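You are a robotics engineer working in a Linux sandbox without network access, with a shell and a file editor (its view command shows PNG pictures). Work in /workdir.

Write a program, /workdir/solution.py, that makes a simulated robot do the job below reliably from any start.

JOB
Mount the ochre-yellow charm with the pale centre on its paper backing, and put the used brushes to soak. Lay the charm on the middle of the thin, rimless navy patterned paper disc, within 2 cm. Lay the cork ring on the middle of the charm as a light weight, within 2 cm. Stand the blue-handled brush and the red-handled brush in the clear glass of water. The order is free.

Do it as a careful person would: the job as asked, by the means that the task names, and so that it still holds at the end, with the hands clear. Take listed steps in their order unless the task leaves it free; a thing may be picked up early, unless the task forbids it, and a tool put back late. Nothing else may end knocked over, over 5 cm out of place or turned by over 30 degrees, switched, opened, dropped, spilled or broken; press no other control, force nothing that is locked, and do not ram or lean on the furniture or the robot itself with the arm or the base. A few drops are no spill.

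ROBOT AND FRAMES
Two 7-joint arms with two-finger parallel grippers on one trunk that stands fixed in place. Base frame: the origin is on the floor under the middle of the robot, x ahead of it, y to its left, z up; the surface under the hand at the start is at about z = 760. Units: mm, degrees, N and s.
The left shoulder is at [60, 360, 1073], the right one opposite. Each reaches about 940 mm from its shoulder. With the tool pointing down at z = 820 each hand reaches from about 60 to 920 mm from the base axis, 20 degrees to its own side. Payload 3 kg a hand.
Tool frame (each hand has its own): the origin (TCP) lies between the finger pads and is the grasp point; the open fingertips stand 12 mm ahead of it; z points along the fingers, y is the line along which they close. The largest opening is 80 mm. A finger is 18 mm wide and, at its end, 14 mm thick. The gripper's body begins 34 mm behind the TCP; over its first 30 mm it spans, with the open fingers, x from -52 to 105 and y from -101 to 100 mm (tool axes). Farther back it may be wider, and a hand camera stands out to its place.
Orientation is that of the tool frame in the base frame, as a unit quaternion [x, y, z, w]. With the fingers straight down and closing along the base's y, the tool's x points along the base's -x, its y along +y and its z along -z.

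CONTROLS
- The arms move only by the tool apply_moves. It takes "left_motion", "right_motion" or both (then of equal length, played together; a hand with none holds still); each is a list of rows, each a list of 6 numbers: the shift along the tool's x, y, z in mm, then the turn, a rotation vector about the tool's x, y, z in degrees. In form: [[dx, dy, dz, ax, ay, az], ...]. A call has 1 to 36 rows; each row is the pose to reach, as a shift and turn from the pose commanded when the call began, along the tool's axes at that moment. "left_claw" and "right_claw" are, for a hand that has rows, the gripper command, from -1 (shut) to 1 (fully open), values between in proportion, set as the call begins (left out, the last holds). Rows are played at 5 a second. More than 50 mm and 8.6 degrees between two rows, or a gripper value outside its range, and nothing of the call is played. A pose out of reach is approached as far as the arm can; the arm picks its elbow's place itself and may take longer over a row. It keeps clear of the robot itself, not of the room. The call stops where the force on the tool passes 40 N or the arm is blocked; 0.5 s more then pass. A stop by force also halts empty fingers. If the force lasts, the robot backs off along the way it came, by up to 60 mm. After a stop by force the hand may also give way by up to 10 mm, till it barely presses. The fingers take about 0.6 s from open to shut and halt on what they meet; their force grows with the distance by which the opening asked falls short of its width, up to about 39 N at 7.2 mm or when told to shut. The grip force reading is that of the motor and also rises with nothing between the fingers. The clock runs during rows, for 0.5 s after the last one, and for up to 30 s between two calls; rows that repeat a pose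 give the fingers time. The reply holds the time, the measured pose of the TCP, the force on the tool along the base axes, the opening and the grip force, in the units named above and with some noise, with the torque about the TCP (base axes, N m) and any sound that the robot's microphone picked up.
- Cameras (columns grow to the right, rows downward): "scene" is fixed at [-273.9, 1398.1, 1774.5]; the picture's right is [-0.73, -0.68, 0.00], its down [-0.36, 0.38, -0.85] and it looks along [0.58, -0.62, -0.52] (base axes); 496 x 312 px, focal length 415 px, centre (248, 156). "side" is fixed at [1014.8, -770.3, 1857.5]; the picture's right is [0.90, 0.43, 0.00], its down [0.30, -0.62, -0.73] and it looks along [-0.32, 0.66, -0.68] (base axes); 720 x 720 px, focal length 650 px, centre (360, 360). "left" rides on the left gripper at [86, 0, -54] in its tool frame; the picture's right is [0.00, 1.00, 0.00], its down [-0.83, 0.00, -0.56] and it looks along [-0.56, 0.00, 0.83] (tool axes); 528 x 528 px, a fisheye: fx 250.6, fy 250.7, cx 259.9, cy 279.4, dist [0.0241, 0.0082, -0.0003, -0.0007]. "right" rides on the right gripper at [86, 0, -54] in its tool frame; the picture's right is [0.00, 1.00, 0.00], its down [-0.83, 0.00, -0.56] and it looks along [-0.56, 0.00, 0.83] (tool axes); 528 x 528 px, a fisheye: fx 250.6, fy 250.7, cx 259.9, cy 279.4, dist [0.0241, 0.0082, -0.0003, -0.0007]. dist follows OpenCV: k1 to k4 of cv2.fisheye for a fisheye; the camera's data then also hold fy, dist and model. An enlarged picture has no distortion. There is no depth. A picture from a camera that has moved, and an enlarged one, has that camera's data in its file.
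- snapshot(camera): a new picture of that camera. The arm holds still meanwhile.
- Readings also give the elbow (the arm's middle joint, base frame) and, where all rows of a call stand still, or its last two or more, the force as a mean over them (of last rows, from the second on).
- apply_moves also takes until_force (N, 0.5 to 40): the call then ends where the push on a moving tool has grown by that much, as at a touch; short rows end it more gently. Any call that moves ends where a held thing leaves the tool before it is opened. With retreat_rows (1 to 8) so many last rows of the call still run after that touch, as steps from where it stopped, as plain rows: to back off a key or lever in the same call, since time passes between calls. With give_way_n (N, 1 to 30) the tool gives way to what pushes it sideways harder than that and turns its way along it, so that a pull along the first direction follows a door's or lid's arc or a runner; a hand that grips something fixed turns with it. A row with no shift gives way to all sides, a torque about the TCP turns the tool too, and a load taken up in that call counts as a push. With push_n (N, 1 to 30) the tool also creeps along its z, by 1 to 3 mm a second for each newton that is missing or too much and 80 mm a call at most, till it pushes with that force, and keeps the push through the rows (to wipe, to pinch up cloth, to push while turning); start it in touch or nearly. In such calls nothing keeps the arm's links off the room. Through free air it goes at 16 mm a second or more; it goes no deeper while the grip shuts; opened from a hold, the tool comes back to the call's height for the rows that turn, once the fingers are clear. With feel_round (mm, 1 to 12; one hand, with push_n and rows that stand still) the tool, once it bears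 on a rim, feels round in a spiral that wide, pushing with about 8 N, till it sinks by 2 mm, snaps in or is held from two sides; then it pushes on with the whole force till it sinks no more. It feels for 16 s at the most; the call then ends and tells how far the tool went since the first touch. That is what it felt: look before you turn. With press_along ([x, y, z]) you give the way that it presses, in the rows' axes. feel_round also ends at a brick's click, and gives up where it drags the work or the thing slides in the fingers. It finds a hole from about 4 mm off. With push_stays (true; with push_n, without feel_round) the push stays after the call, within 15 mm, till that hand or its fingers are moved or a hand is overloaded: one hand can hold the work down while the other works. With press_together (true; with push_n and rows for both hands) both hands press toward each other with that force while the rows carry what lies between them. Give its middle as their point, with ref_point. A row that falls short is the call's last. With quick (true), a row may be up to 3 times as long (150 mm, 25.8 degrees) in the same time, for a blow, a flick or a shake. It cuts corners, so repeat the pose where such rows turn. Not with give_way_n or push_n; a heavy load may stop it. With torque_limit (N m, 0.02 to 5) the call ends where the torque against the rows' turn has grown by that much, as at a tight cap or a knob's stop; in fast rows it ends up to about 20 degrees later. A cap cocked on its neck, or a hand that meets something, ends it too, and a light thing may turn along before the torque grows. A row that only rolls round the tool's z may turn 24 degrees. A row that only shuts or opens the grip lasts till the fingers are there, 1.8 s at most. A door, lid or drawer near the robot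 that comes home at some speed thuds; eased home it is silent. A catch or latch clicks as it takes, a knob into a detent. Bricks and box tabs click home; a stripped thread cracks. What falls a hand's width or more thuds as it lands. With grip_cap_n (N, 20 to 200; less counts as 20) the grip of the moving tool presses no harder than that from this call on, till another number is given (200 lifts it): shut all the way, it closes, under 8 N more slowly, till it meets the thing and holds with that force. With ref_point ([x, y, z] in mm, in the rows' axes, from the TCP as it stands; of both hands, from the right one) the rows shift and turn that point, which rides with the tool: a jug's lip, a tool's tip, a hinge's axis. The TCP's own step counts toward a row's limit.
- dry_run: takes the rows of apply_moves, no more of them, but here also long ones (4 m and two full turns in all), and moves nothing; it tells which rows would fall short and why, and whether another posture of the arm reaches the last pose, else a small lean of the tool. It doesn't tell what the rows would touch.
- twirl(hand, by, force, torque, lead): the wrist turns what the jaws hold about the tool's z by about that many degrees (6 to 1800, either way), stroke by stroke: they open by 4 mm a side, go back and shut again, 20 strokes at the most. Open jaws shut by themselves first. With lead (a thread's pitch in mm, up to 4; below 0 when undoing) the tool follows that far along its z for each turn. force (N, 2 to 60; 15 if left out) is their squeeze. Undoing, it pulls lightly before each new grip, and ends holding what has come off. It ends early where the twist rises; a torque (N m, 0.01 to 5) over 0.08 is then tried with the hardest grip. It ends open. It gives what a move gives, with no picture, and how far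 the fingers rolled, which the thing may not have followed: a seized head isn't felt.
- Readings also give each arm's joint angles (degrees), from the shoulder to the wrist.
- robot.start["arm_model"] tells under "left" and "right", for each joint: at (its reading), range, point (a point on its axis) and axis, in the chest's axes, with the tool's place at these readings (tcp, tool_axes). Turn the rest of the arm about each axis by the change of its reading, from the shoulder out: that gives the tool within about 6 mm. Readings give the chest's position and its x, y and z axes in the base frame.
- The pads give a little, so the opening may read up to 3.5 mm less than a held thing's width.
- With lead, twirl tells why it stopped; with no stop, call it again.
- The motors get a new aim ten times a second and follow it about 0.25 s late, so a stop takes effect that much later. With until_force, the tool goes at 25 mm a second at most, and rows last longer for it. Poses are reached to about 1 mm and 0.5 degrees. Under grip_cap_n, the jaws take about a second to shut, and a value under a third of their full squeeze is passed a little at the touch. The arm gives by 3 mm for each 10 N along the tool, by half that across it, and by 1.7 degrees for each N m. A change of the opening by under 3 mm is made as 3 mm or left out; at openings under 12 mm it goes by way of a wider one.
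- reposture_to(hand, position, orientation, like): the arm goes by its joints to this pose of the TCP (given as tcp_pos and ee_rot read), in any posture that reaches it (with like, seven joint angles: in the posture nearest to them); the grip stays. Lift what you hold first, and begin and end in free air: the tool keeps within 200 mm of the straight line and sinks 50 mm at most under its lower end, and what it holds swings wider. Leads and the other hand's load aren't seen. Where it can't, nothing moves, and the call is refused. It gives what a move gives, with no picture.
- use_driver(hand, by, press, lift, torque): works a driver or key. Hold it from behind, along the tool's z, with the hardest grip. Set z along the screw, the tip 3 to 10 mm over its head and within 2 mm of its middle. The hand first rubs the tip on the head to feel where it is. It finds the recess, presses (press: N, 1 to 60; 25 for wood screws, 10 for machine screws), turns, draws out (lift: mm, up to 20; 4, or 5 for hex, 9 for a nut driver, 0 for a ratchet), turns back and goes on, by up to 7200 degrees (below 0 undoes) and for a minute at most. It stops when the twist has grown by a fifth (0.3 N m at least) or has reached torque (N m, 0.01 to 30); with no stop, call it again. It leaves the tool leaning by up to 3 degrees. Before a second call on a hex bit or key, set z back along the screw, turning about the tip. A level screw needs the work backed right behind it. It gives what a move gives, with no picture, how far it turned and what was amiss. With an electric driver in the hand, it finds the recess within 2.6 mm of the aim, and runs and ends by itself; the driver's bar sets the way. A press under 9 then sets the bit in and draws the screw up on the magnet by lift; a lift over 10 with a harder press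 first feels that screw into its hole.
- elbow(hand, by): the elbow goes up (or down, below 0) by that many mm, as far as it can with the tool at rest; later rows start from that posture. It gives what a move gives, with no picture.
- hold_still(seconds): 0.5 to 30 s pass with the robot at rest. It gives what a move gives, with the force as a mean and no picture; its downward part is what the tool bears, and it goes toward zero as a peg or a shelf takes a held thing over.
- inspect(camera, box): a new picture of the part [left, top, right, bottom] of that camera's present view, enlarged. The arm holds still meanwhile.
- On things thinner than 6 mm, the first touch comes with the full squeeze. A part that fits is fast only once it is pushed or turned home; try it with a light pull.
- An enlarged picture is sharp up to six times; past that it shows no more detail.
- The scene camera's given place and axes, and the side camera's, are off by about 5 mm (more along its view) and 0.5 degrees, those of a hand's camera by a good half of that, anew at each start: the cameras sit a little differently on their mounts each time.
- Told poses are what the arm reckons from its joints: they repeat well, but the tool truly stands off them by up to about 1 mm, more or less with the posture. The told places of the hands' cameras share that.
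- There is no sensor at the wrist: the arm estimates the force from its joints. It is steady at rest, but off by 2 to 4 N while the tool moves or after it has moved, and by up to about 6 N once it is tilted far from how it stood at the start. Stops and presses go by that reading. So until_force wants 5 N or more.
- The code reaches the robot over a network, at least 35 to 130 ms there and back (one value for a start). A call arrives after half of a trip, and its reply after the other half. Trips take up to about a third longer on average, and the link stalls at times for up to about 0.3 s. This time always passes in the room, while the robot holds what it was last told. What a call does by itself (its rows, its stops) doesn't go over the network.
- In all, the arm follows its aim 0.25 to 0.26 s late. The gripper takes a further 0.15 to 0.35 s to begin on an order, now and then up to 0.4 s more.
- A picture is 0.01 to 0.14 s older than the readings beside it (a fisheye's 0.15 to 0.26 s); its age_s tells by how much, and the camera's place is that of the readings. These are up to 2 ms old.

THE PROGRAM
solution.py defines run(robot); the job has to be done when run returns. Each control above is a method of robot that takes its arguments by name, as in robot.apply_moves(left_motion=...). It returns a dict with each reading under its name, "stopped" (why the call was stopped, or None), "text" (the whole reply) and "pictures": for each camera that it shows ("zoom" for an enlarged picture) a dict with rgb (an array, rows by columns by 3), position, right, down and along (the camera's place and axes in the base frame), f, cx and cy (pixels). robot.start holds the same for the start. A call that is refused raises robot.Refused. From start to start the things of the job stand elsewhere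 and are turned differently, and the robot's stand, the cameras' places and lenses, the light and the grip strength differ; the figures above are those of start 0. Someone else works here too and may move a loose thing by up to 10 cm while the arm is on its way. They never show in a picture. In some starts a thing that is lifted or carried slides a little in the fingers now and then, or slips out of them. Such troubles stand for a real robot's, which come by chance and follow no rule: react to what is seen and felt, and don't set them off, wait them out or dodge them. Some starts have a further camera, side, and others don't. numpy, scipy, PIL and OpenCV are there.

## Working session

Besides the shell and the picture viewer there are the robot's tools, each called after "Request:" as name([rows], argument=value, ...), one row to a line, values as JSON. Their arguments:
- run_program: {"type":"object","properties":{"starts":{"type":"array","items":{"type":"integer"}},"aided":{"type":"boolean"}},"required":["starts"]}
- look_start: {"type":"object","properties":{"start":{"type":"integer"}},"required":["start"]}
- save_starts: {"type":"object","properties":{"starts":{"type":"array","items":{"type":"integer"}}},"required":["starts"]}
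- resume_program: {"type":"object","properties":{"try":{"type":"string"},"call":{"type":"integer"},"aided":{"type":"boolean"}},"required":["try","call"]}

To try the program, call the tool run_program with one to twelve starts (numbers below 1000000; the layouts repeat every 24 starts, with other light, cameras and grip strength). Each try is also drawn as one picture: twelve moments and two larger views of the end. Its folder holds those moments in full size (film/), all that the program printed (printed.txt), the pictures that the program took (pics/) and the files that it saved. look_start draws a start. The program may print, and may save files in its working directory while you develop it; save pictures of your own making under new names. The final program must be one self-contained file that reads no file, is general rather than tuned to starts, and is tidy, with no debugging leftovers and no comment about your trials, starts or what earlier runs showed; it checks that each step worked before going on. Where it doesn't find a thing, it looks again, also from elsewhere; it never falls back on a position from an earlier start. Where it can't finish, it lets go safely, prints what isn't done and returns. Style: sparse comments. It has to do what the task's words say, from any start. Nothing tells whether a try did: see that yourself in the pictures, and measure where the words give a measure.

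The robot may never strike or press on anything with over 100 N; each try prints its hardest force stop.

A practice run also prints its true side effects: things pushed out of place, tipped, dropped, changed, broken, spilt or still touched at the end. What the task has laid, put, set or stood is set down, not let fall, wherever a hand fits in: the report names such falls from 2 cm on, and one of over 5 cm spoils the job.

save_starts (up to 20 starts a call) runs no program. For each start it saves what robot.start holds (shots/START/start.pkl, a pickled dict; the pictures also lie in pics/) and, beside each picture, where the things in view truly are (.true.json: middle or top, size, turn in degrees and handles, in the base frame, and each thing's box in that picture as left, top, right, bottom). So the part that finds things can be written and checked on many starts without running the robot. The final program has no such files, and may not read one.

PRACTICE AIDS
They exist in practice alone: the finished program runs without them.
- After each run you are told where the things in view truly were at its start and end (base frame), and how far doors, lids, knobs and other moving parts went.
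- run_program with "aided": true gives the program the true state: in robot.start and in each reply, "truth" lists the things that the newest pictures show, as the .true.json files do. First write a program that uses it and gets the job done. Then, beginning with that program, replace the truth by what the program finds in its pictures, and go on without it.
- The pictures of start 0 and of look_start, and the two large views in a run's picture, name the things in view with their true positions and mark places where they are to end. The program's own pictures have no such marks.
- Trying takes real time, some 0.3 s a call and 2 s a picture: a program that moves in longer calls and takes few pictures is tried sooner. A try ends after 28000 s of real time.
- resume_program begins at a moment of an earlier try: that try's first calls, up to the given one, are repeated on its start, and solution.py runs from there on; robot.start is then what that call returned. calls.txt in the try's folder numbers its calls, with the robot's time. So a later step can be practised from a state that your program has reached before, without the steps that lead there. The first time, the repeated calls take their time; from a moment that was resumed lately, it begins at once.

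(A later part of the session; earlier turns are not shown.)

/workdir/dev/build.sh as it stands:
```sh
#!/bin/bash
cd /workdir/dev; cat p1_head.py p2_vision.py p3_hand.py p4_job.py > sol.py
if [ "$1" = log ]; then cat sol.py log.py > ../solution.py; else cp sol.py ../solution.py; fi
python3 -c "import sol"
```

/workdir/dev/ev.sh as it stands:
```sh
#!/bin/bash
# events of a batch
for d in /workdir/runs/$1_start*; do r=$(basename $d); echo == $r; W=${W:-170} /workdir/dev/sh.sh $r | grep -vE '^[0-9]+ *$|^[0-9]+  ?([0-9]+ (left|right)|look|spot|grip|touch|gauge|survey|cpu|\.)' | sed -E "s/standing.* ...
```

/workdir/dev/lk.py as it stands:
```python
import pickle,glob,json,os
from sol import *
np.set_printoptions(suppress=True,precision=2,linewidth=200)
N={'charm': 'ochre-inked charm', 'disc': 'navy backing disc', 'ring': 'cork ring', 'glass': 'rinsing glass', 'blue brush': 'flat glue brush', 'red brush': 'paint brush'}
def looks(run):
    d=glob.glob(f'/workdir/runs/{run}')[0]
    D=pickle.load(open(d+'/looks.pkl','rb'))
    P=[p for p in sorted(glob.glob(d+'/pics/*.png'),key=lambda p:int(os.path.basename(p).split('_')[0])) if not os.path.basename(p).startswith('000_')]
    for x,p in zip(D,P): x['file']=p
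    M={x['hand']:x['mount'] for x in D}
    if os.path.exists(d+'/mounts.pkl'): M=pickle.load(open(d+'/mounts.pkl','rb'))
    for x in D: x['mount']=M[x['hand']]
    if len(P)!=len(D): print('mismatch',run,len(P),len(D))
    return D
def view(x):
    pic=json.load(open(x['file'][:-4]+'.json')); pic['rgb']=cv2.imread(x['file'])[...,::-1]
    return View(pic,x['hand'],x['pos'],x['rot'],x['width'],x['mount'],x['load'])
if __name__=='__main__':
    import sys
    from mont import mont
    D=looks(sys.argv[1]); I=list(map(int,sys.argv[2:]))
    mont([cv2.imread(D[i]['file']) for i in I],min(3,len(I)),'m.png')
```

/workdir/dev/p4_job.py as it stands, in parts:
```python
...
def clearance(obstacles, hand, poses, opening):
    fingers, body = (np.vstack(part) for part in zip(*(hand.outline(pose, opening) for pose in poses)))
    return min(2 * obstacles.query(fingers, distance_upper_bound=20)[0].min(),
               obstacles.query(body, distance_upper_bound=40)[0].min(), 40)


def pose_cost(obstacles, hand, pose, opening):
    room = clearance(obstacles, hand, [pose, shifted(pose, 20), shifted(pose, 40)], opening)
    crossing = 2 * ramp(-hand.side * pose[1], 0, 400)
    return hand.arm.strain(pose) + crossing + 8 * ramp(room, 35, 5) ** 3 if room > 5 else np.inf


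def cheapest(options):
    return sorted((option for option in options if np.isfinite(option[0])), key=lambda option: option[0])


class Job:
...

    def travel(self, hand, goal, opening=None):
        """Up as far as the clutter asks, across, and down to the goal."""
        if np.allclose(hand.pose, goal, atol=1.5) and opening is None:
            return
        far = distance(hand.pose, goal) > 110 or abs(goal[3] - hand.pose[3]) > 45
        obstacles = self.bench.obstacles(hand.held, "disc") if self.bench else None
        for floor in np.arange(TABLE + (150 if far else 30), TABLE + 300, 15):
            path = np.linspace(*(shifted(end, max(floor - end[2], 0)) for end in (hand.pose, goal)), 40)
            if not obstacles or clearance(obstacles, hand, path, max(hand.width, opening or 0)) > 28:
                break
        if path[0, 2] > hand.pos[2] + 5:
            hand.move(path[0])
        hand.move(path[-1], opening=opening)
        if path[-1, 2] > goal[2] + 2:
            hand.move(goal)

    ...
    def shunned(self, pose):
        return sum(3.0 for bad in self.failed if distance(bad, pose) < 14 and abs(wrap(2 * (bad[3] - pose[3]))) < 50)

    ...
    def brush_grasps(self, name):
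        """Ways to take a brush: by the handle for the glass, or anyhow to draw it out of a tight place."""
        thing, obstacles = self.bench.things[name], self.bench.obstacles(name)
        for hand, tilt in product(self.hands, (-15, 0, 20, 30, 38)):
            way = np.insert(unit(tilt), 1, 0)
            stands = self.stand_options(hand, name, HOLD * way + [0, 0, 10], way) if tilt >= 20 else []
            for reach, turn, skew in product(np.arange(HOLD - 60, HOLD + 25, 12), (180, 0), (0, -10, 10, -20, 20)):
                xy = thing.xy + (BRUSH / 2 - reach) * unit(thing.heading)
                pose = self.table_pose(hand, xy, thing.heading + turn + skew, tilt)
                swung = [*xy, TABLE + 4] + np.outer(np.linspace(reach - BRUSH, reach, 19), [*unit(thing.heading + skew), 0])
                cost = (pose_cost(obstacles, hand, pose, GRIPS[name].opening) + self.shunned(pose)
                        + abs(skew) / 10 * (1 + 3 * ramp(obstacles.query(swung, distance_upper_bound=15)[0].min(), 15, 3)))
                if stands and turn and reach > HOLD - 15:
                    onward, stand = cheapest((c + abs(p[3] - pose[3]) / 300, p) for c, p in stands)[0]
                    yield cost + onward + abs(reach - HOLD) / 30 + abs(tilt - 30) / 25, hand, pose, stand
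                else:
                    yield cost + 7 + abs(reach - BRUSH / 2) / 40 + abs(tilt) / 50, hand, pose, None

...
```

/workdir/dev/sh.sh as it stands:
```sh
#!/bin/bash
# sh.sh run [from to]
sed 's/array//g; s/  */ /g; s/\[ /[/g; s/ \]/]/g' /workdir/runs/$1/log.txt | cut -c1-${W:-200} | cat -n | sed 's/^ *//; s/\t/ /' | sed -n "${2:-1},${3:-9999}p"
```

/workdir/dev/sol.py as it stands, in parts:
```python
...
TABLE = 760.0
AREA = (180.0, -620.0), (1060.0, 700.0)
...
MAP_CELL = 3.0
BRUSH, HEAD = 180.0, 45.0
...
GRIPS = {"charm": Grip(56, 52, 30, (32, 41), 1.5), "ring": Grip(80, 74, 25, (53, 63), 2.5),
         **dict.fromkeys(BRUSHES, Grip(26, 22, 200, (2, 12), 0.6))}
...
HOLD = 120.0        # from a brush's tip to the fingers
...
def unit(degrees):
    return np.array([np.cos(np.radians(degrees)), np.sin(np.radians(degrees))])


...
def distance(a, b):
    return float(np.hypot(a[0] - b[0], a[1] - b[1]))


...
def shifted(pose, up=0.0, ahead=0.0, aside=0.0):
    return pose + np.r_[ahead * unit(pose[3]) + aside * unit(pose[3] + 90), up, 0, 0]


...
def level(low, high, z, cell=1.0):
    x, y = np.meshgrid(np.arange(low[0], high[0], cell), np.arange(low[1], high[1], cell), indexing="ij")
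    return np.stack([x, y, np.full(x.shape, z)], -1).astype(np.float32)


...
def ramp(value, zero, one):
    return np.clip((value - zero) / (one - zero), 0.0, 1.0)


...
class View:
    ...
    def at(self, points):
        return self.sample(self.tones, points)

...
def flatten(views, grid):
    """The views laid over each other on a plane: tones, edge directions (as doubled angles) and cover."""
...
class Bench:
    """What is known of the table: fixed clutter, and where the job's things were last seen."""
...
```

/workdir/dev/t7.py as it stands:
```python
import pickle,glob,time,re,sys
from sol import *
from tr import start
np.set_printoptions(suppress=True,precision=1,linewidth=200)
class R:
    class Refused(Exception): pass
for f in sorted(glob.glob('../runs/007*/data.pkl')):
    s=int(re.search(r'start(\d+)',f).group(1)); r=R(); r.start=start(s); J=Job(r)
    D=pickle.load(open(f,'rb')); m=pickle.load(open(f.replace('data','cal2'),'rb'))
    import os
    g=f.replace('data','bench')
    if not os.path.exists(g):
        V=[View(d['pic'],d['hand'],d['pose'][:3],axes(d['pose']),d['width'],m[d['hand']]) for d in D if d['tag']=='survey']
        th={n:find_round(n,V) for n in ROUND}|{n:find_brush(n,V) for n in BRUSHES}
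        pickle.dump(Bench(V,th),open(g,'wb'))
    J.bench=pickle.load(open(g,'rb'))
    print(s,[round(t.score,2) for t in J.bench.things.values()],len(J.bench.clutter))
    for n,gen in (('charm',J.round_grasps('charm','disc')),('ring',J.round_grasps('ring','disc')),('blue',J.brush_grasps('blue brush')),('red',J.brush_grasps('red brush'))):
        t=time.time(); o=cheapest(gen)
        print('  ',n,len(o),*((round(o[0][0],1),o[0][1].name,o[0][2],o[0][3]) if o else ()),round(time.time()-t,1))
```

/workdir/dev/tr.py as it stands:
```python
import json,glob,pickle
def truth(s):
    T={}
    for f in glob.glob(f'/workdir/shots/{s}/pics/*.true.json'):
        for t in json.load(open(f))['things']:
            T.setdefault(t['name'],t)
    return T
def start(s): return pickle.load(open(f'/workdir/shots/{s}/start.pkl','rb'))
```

```bash
cd /workdir/dev && ./ev.sh 011 | grep -v 'plan\|standing\|All done'; ./sh.sh 011_start3 | awk '/plan/{n++} n==3' | sed 's/err \[[^]]*\] w/w/' | grep -v 'look [0-9]* *$' | head -24; for r in 011_start4 011_start7; do ./sh.sh $r | grep -B2 -A8 '!!' | sed 's/ \[[-0-9 ]*\] *\(STOP\)*$//' | grep -v 'look [0-9]* *$\| grip' | cut -c1-130; done
```

```text
== 011_start1
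== 011_start2
148  reposture_to [-35.6, -14.5, 6.3, 130.6, -1.9, 83.7, -9.1]
== 011_start3
156  reposture_to [-35.3, -14.8, 5.9, 130.8, -1.9, 83.5, -9.4]
== 011_start4
72 !! 87 ['stopped in row 6 (right hand): the held thing left the tool
74 lay: the ring slipped out of the fingers
160 !! 175 ['heard: thud', 'stopped in row 10 (left hand): the held thing left the tool
162 soak: the blue brush slipped out of the fingers
219 !! 235 ['stopped in row 8 (left hand): the held thing left the tool
221 soak: the red brush slipped out of the fingers
255  reposture_to [-32.2, -14.5, 3.0, 130.6, -2.3, 83.7, -8.9]
== 011_start5
171  reposture_to [-37.3, -14.8, 7.8, 130.9, -1.4, 83.4, -9.8]
== 011_start6
== 011_start7
158 !! 171 ['stopped in row 6 (right hand): the held thing left the tool
160 soak: the red brush slipped out of the fingers
== 011_start8
165  reposture_to [-32.5, -14.5, 3.4, 130.6, -2.4, 83.6, -8.8]
90 plan right [656.4 -304.9 774.7 196.7 30.] [568.5 -124. 887. 165. -38.]
91  105 right [656.4 -304.9 910. 196.7 30.] w 26.5 [-33 22 32 133 -39 1 -163] 
92  106 right [656.4 -304.9 874.7 196.7 30.] w 26.5 [-23 26 20 131 -44 -4 -159] 
94  spot blue brush (([671.4, -293.7]), 37, 0.0, 0.84) true [672.0, -293.0, 764.0] yaw 37.0 tilt 0
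95  109 right [657. -304.4 814.7 196.7 30.] w 26.5 [-5 33 1 128 -43 -14 -156] 
97  spot blue brush (([671. , -293.9]), 37, 0.0, 0.87) true [672.0, -293.0, 764.0] yaw 37.0 tilt 0
98  112 right [657. -304.4 780.7 196.7 30.] w 26.5 [0 39 -4 126 -41 -18 -157] 
99  113 right [657. -304.4 762.7 196.7 30.] w 26.5 [0 40 -4 126 -41 -19 -157] STOP
100  touch None 0.4
101  114 right [657. -304.4 775.7 196.7 30.] w 26.5 [0 39 -4 126 -41 -18 -156] 
102  grip 0 6.2
103  117 right [657. -304.4 810.1 196.7 30.] w 6.2 [-5 34 1 128 -44 -14 -155] 
104  look 22 blue brush true [676.0, -300.0, 798.0] yaw 17.0 tilt 2
105  gauge 7.6 [88.9 0. 62.] 28.8 err [-2.2 0.1 0.8] -0.8
106  120 right [656.6 -305.1 910. 196.8 30.] w 6.2 [-35 22 34 132 -44 1 -160] 
107  121 right [576.5 -72. 992. 180. -12.] w 6.2 [-18 27 52 104 -15 69 -141] 
108  look 23 blue brush true [584.0, -72.0, 970.0] yaw 0.0 tilt 40
109  spot glass (([597.9, -132.9]), 0, 0.0, 0.8) true [598.0, -132.0, 803.0] yaw 73.0 tilt 0
110  124 right [576.5 -132. 977. 180. -39.2] w 6.2 [-16 42 47 86 -10 99 -146] 
111  look 24 blue brush true [572.0, -132.0, 954.0] yaw 0.0 tilt 68
112  gauge 1.0 [89. -0. 61.] 28.3 err [0.1 0.1 2.9] -0.4
113  127 right [575.5 -132.9 971.3 180. -39.2] w 6.2 [-16 42 47 86 -10 99 -146] 
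114  128 right [575.5 -132.9 877.3 180. -39.2] w 6.2 [-14 49 43 89 -13 89 -147] 
115  129 right [575.5 -132.9 859.3 180. -39.2] w 6.2 [-14 49 43 90 -14 88 -147] STOP
71  86 right [324.1 343.3 807.6 120. 0.] err [-0.3 0. 0.1 0.3 -0.1] w 59.3
72 !! 87 ['stopped in row 6 (right hand): the held thing left the tool; the commanded pose is now the measured one']
73  87 right [323.8 343.3 910. 120.3 -0.1] err [-0.3 -0.1 -22.1 -0.3 -0.1] w 48.1
74 lay: the ring slipped out of the fingers
76  90 right [323.8 343.3 910. 120. -0.2] err [-0.2 0. -0.1 0. 0.] w 73.7
77  92 right [400. -560. 1080. -20. 20.] err [2.1 0.7 1.5 0.2 -0.1] w 73.7
78  93 left [423.2 431.3 960. 19.7 20.] err [0.2 -0.3 0.2 -0. 0.2] w 52.4
80  spot ring (([321.6, 344.7]), 0, 0.0, 0.91) true [322.0, 344.0, 766.0] yaw 149.0 tilt 0
--
158  gauge 0.4 [98.5 -0. 67.4] 29.4 err [0.9 0.1 1.4] -0.5
159  174 left [390.9 80.9 910. -0.4 29.9] err [0. 0.1 0.5 -0. 0.4] w 5.5
160 !! 175 ['heard: thud', 'stopped in row 10 (left hand): the held thing left the tool; the commanded pose is now the measured on
161  175 left [306.1 -314.8 1002.5 -120. -12.] err [65.1 300.7 -69.8 90.9 32.2] w 0.0
162 soak: the blue brush slipped out of the fingers
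164  178 left [420.6 27.3 960. -29. 20.] err [0.2 0.3 0.3 -0.2 0.2] w 22.0
166  spot blue brush (([330.1, 7.6]), 162, 0.0, 0.99) true [330.0, 7.0, 764.0] yaw 162.0 tilt 180
167 plan left [358.6 -1.8 775.2 -18.3 30.] [356.2 -348. 887.5 -120. -38.]
168  182 left [358.6 -1.8 875.2 -18.3 30.] err [0.4 -0.4 -0.1 0. 0.1] w 26.0
--
217  look 39 red brush true [403.0, -71.0, 798.0] yaw 30.0 tilt 0
218  gauge 0.3 [97.4 -0. 69.2] 30.4 err [-1.8 -0.8 1.7] 0.5
219 !! 235 ['stopped in row 8 (left hand): the held thing left the tool; the commanded pose is now the measured one']
220  235 left [376.3 -86.5 910. -149.6 29.9] err [-0.5 0.6 -4.5 0. 0.] w 0.0
221 soak: the red brush slipped out of the fingers
223  238 left [388.1 -148.3 960. -149.6 20.] err [-0.4 -0.2 0.5 -0.1 -0.1] w 22.0
225  spot red brush (([337.4, -108.2]), 30, 0.0, 0.71) true [340.0, -107.0, 764.0] yaw 30.0 tilt 0
226 plan left [311.5 -123.4 775.2 -149.5 30.] [394.9 -338.7 887.5 -15. -38.]
227  242 left [311.5 -123.4 875.2 -149.5 30.] err [-0.2 0.3 -0.6 0. 0.] w 26.0
156  look 32 red brush true [444.0, -39.0, 799.0] yaw -84.0 tilt 1
157  gauge 0.5 [87.7 -0. 83.5] 38.2 err [-0.2 0.1 0.1] -0.8
158 !! 171 ['stopped in row 6 (right hand): the held thing left the tool; the commanded pose is now the measured one']
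159  171 right [441.1 -8.5 910. 95.1 38.] err [-0.1 -0.3 -29.5 0. -0.1] w 0.0
160 soak: the red brush slipped out of the fingers
162  174 right [379.5 5.2 960. 95.1 20.] err [-0.5 0.1 -0.3 0.1 0.1] w 22.1
164  spot red brush (([435.4, -14.6]), -87, 0.0, 0.98) true [435.0, -16.0, 764.0] yaw -88.0 tilt 135
165 plan right [434.1 15.4 774.2 92.6 38.] [703.9 76.3 887.4 0. -30.]
166  178 right [434.1 15.4 874.2 92.6 38.] err [0.5 0.1 -0.3 -0. 0.] w 26.0
```

```bash
cd /workdir/dev && cat > hm.py <<'E'
from lk import *
import sys
def hmap(run,scale=2):
    D=looks(run); V=[view(d) for d in D[:12]]
    t=flatten(V,level(*AREA,TABLE,3/scale))[0]
    l,r,y=np.moveaxis(t,-1,0); g=l-(r-y)/3; im=np.uint8(np.clip(np.exp(np.dstack([g+r,g,g-y]))*150,0,255))
    B=Bench(V,{})
    H=np.zeros(level(*AREA,0,MAP_CELL).shape[:2])
    ij=np.round((B.clutter[:,:2]-AREA[0])/MAP_CELL).astype(int)
    np.maximum.at(H,(ij[:,0],ij[:,1]),B.clutter[:,2]-TABLE)
    H2=cv2.resize(H,im.shape[1::-1],interpolation=cv2.INTER_NEAREST)
    col=cv2.applyColorMap(np.uint8(H2/110*255),cv2.COLORMAP_JET)[...,::-1]
    return np.where(H2[...,None]>0,0.4*im+0.6*col,im).astype(np.uint8)[::-1,::-1,::-1],H
if __name__=='__main__':
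    cv2.imwrite('hm_a.png',np.hstack([hmap(r)[0] for r in sys.argv[1:]]))
E
python3 hm.py 011_start3; python3 lk.py 011_start3 21 22 23; python3 - <<'E'
import cv2,numpy as np
a=cv2.imread('/workdir/dev/m.png'); h=cv2.imread('/workdir/dev/hm_a.png')[:528,480:]
cv2.imwrite('/workdir/dev/m.png',np.hstack([a,h]))
E
```

```text
(no output)
```

View /workdir/dev/m.png

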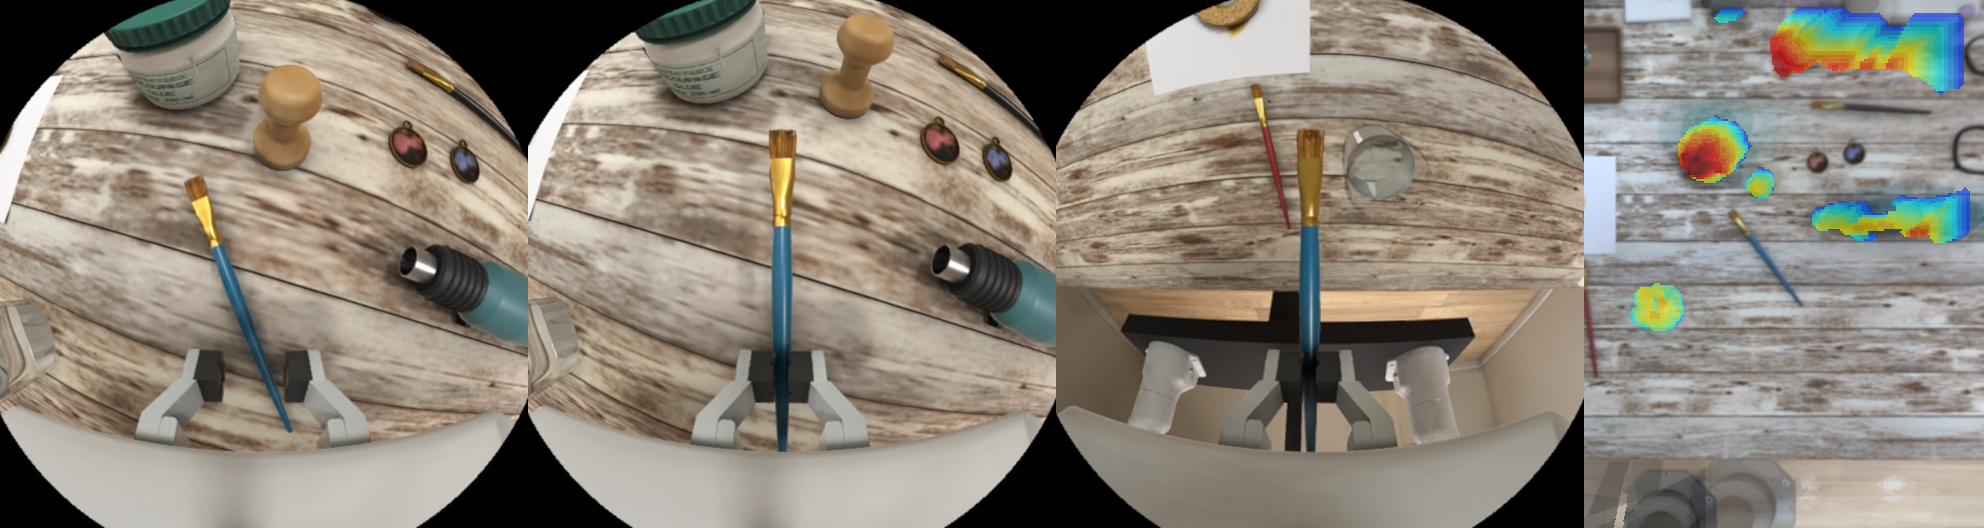

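```bash
cd /workdir/dev && python3 - <<'E'
s=open('p4_job.py').read()
old=s[s.index("                swung = [*xy"):s.index("                if stands and turn and reach > HOLD - 15:")]
new='''                cost = (pose_cost(obstacles, hand, pose, GRIPS[name].opening) + self.shunned(pose)
                        + swing_cost(obstacles, xy, reach, thing.heading, skew))
'''
s=s.replace(old,new)
s=s.replace("def cheapest(options):",'''def swing_cost(obstacles, xy, reach, lying, skew):
    """A brush that is taken askew swings into line as the fingers shut."""
    along = np.linspace(reach - BRUSH - 6, reach + 6, 25)
    before, after = (obstacles.query([*xy, TABLE + 4] + np.outer(along, [*unit(way), 0]), distance_upper_bound=30)[0]
                     for way in (lying, lying + 1.2 * skew))
    return (skew / 9) ** 2 + 15 * ramp(after[after < before - 1].min(initial=30), 25, 8)


def cheapest(options):''')
old=s[s.index("        far = distance(hand.pose, goal) > 110"):s.index("        if path[0, 2] > hand.pos[2] + 5:")]
new='''        path = self.route(hand, goal, max(hand.width, opening or 0))
'''
s=s.replace(old,new)
s=s.replace("    def travel(self, hand",'''    def route(self, hand, goal, opening):
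        """The lowest clear way across. A long one runs high, unless a load can go low with room to spare."""
        floors = [(height, 28) for height in range(150, 300, 15)]
        if distance(hand.pose, goal) < 110 and abs(goal[3] - hand.pose[3]) < 45:
            floors = [(height, 28) for height in range(30, 150, 15)] + floors
        elif hand.held:
            floors = [(55, 39), (85, 39)] + floors
        obstacles = self.bench and self.bench.obstacles(hand.held, "disc")
        for height, room in floors:
            path = np.linspace(*(shifted(end, max(TABLE + height - end[2], 0)) for end in (hand.pose, goal)), 40)
            if not obstacles or clearance(obstacles, hand, path, opening) > room:
                break
        return path

    def travel(self, hand''')
open('p4_job.py','w').write(s)
E
./build.sh log; rm ../runs/007*/bench.pkl; sed -i "s/(('charm',J.round_grasps('charm','disc')),('ring',J.round_grasps('ring','disc')),/(/" t7.py; python3 t7.py | grep -v '^   red .* [012]\.[0-9] '
```

```text
11 [0.83, 0.88, 0.9, 0.67, 0.97, 0.99] 211276
   blue 602 2.2 left [ 492.5 -274.1  773.9 -177.7   30. ] [ 405.  -108.5  886.1 -180.   -38. ] 4.1
14 [0.93, 0.8, 0.92, 0.73, 0.96, 0.98] 167630
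   blue 147 8.6 right [707.4 -49.1 773.4  -8.1 -15. ] None 3.5
15 [0.85, 0.86, 0.87, 0.65, 0.95, 0.98] 135443
   blue 103 8.7 right [ 756.5 -119.7  773.7  176.4   20. ] None 4.2
18 [0.92, 0.74, 0.88, 0.72, 0.97, 0.98] 200515
   blue 140 2.1 left [649.9 -34.4 773.8  86.5  38. ] [ 292.3  -98.1  886.9 -180.   -30. ] 4.3
20 [0.89, 0.8, 0.89, 0.68, 0.96, 0.97] 91185
   blue 524 2.5 right [ 675.1 -109.9  773.7  -98.7   20. ] [ 573.2 -290.1  885.    90.   -48. ] 4.0
22 [0.91, 0.86, 0.86, 0.71, 0.98, 0.97] 98059
   blue 237 7.1 right [795.5 -99.5 773.7 103.8  20. ] [ 709.1 -349.8  885.   105.   -48. ] 3.0
4 [0.88, 0.95, 0.89, 0.7, 0.97, 0.96] 300907
   blue 55 8.9 right [ 544.9 -110.2  773.8   92.1   38. ] None 3.7
9 [0.9, 0.86, 0.91, 0.65, 0.96, 0.99] 133748
   blue 9 7.8 right [ 734.8 -307.1  773.7 -103.    20. ] [ 657.6 -187.9  885.    75.   -48. ] 3.6
   red 416 7.7 right [ 564.5 -120.5  772.   -12.6    0. ] None 3.3
```

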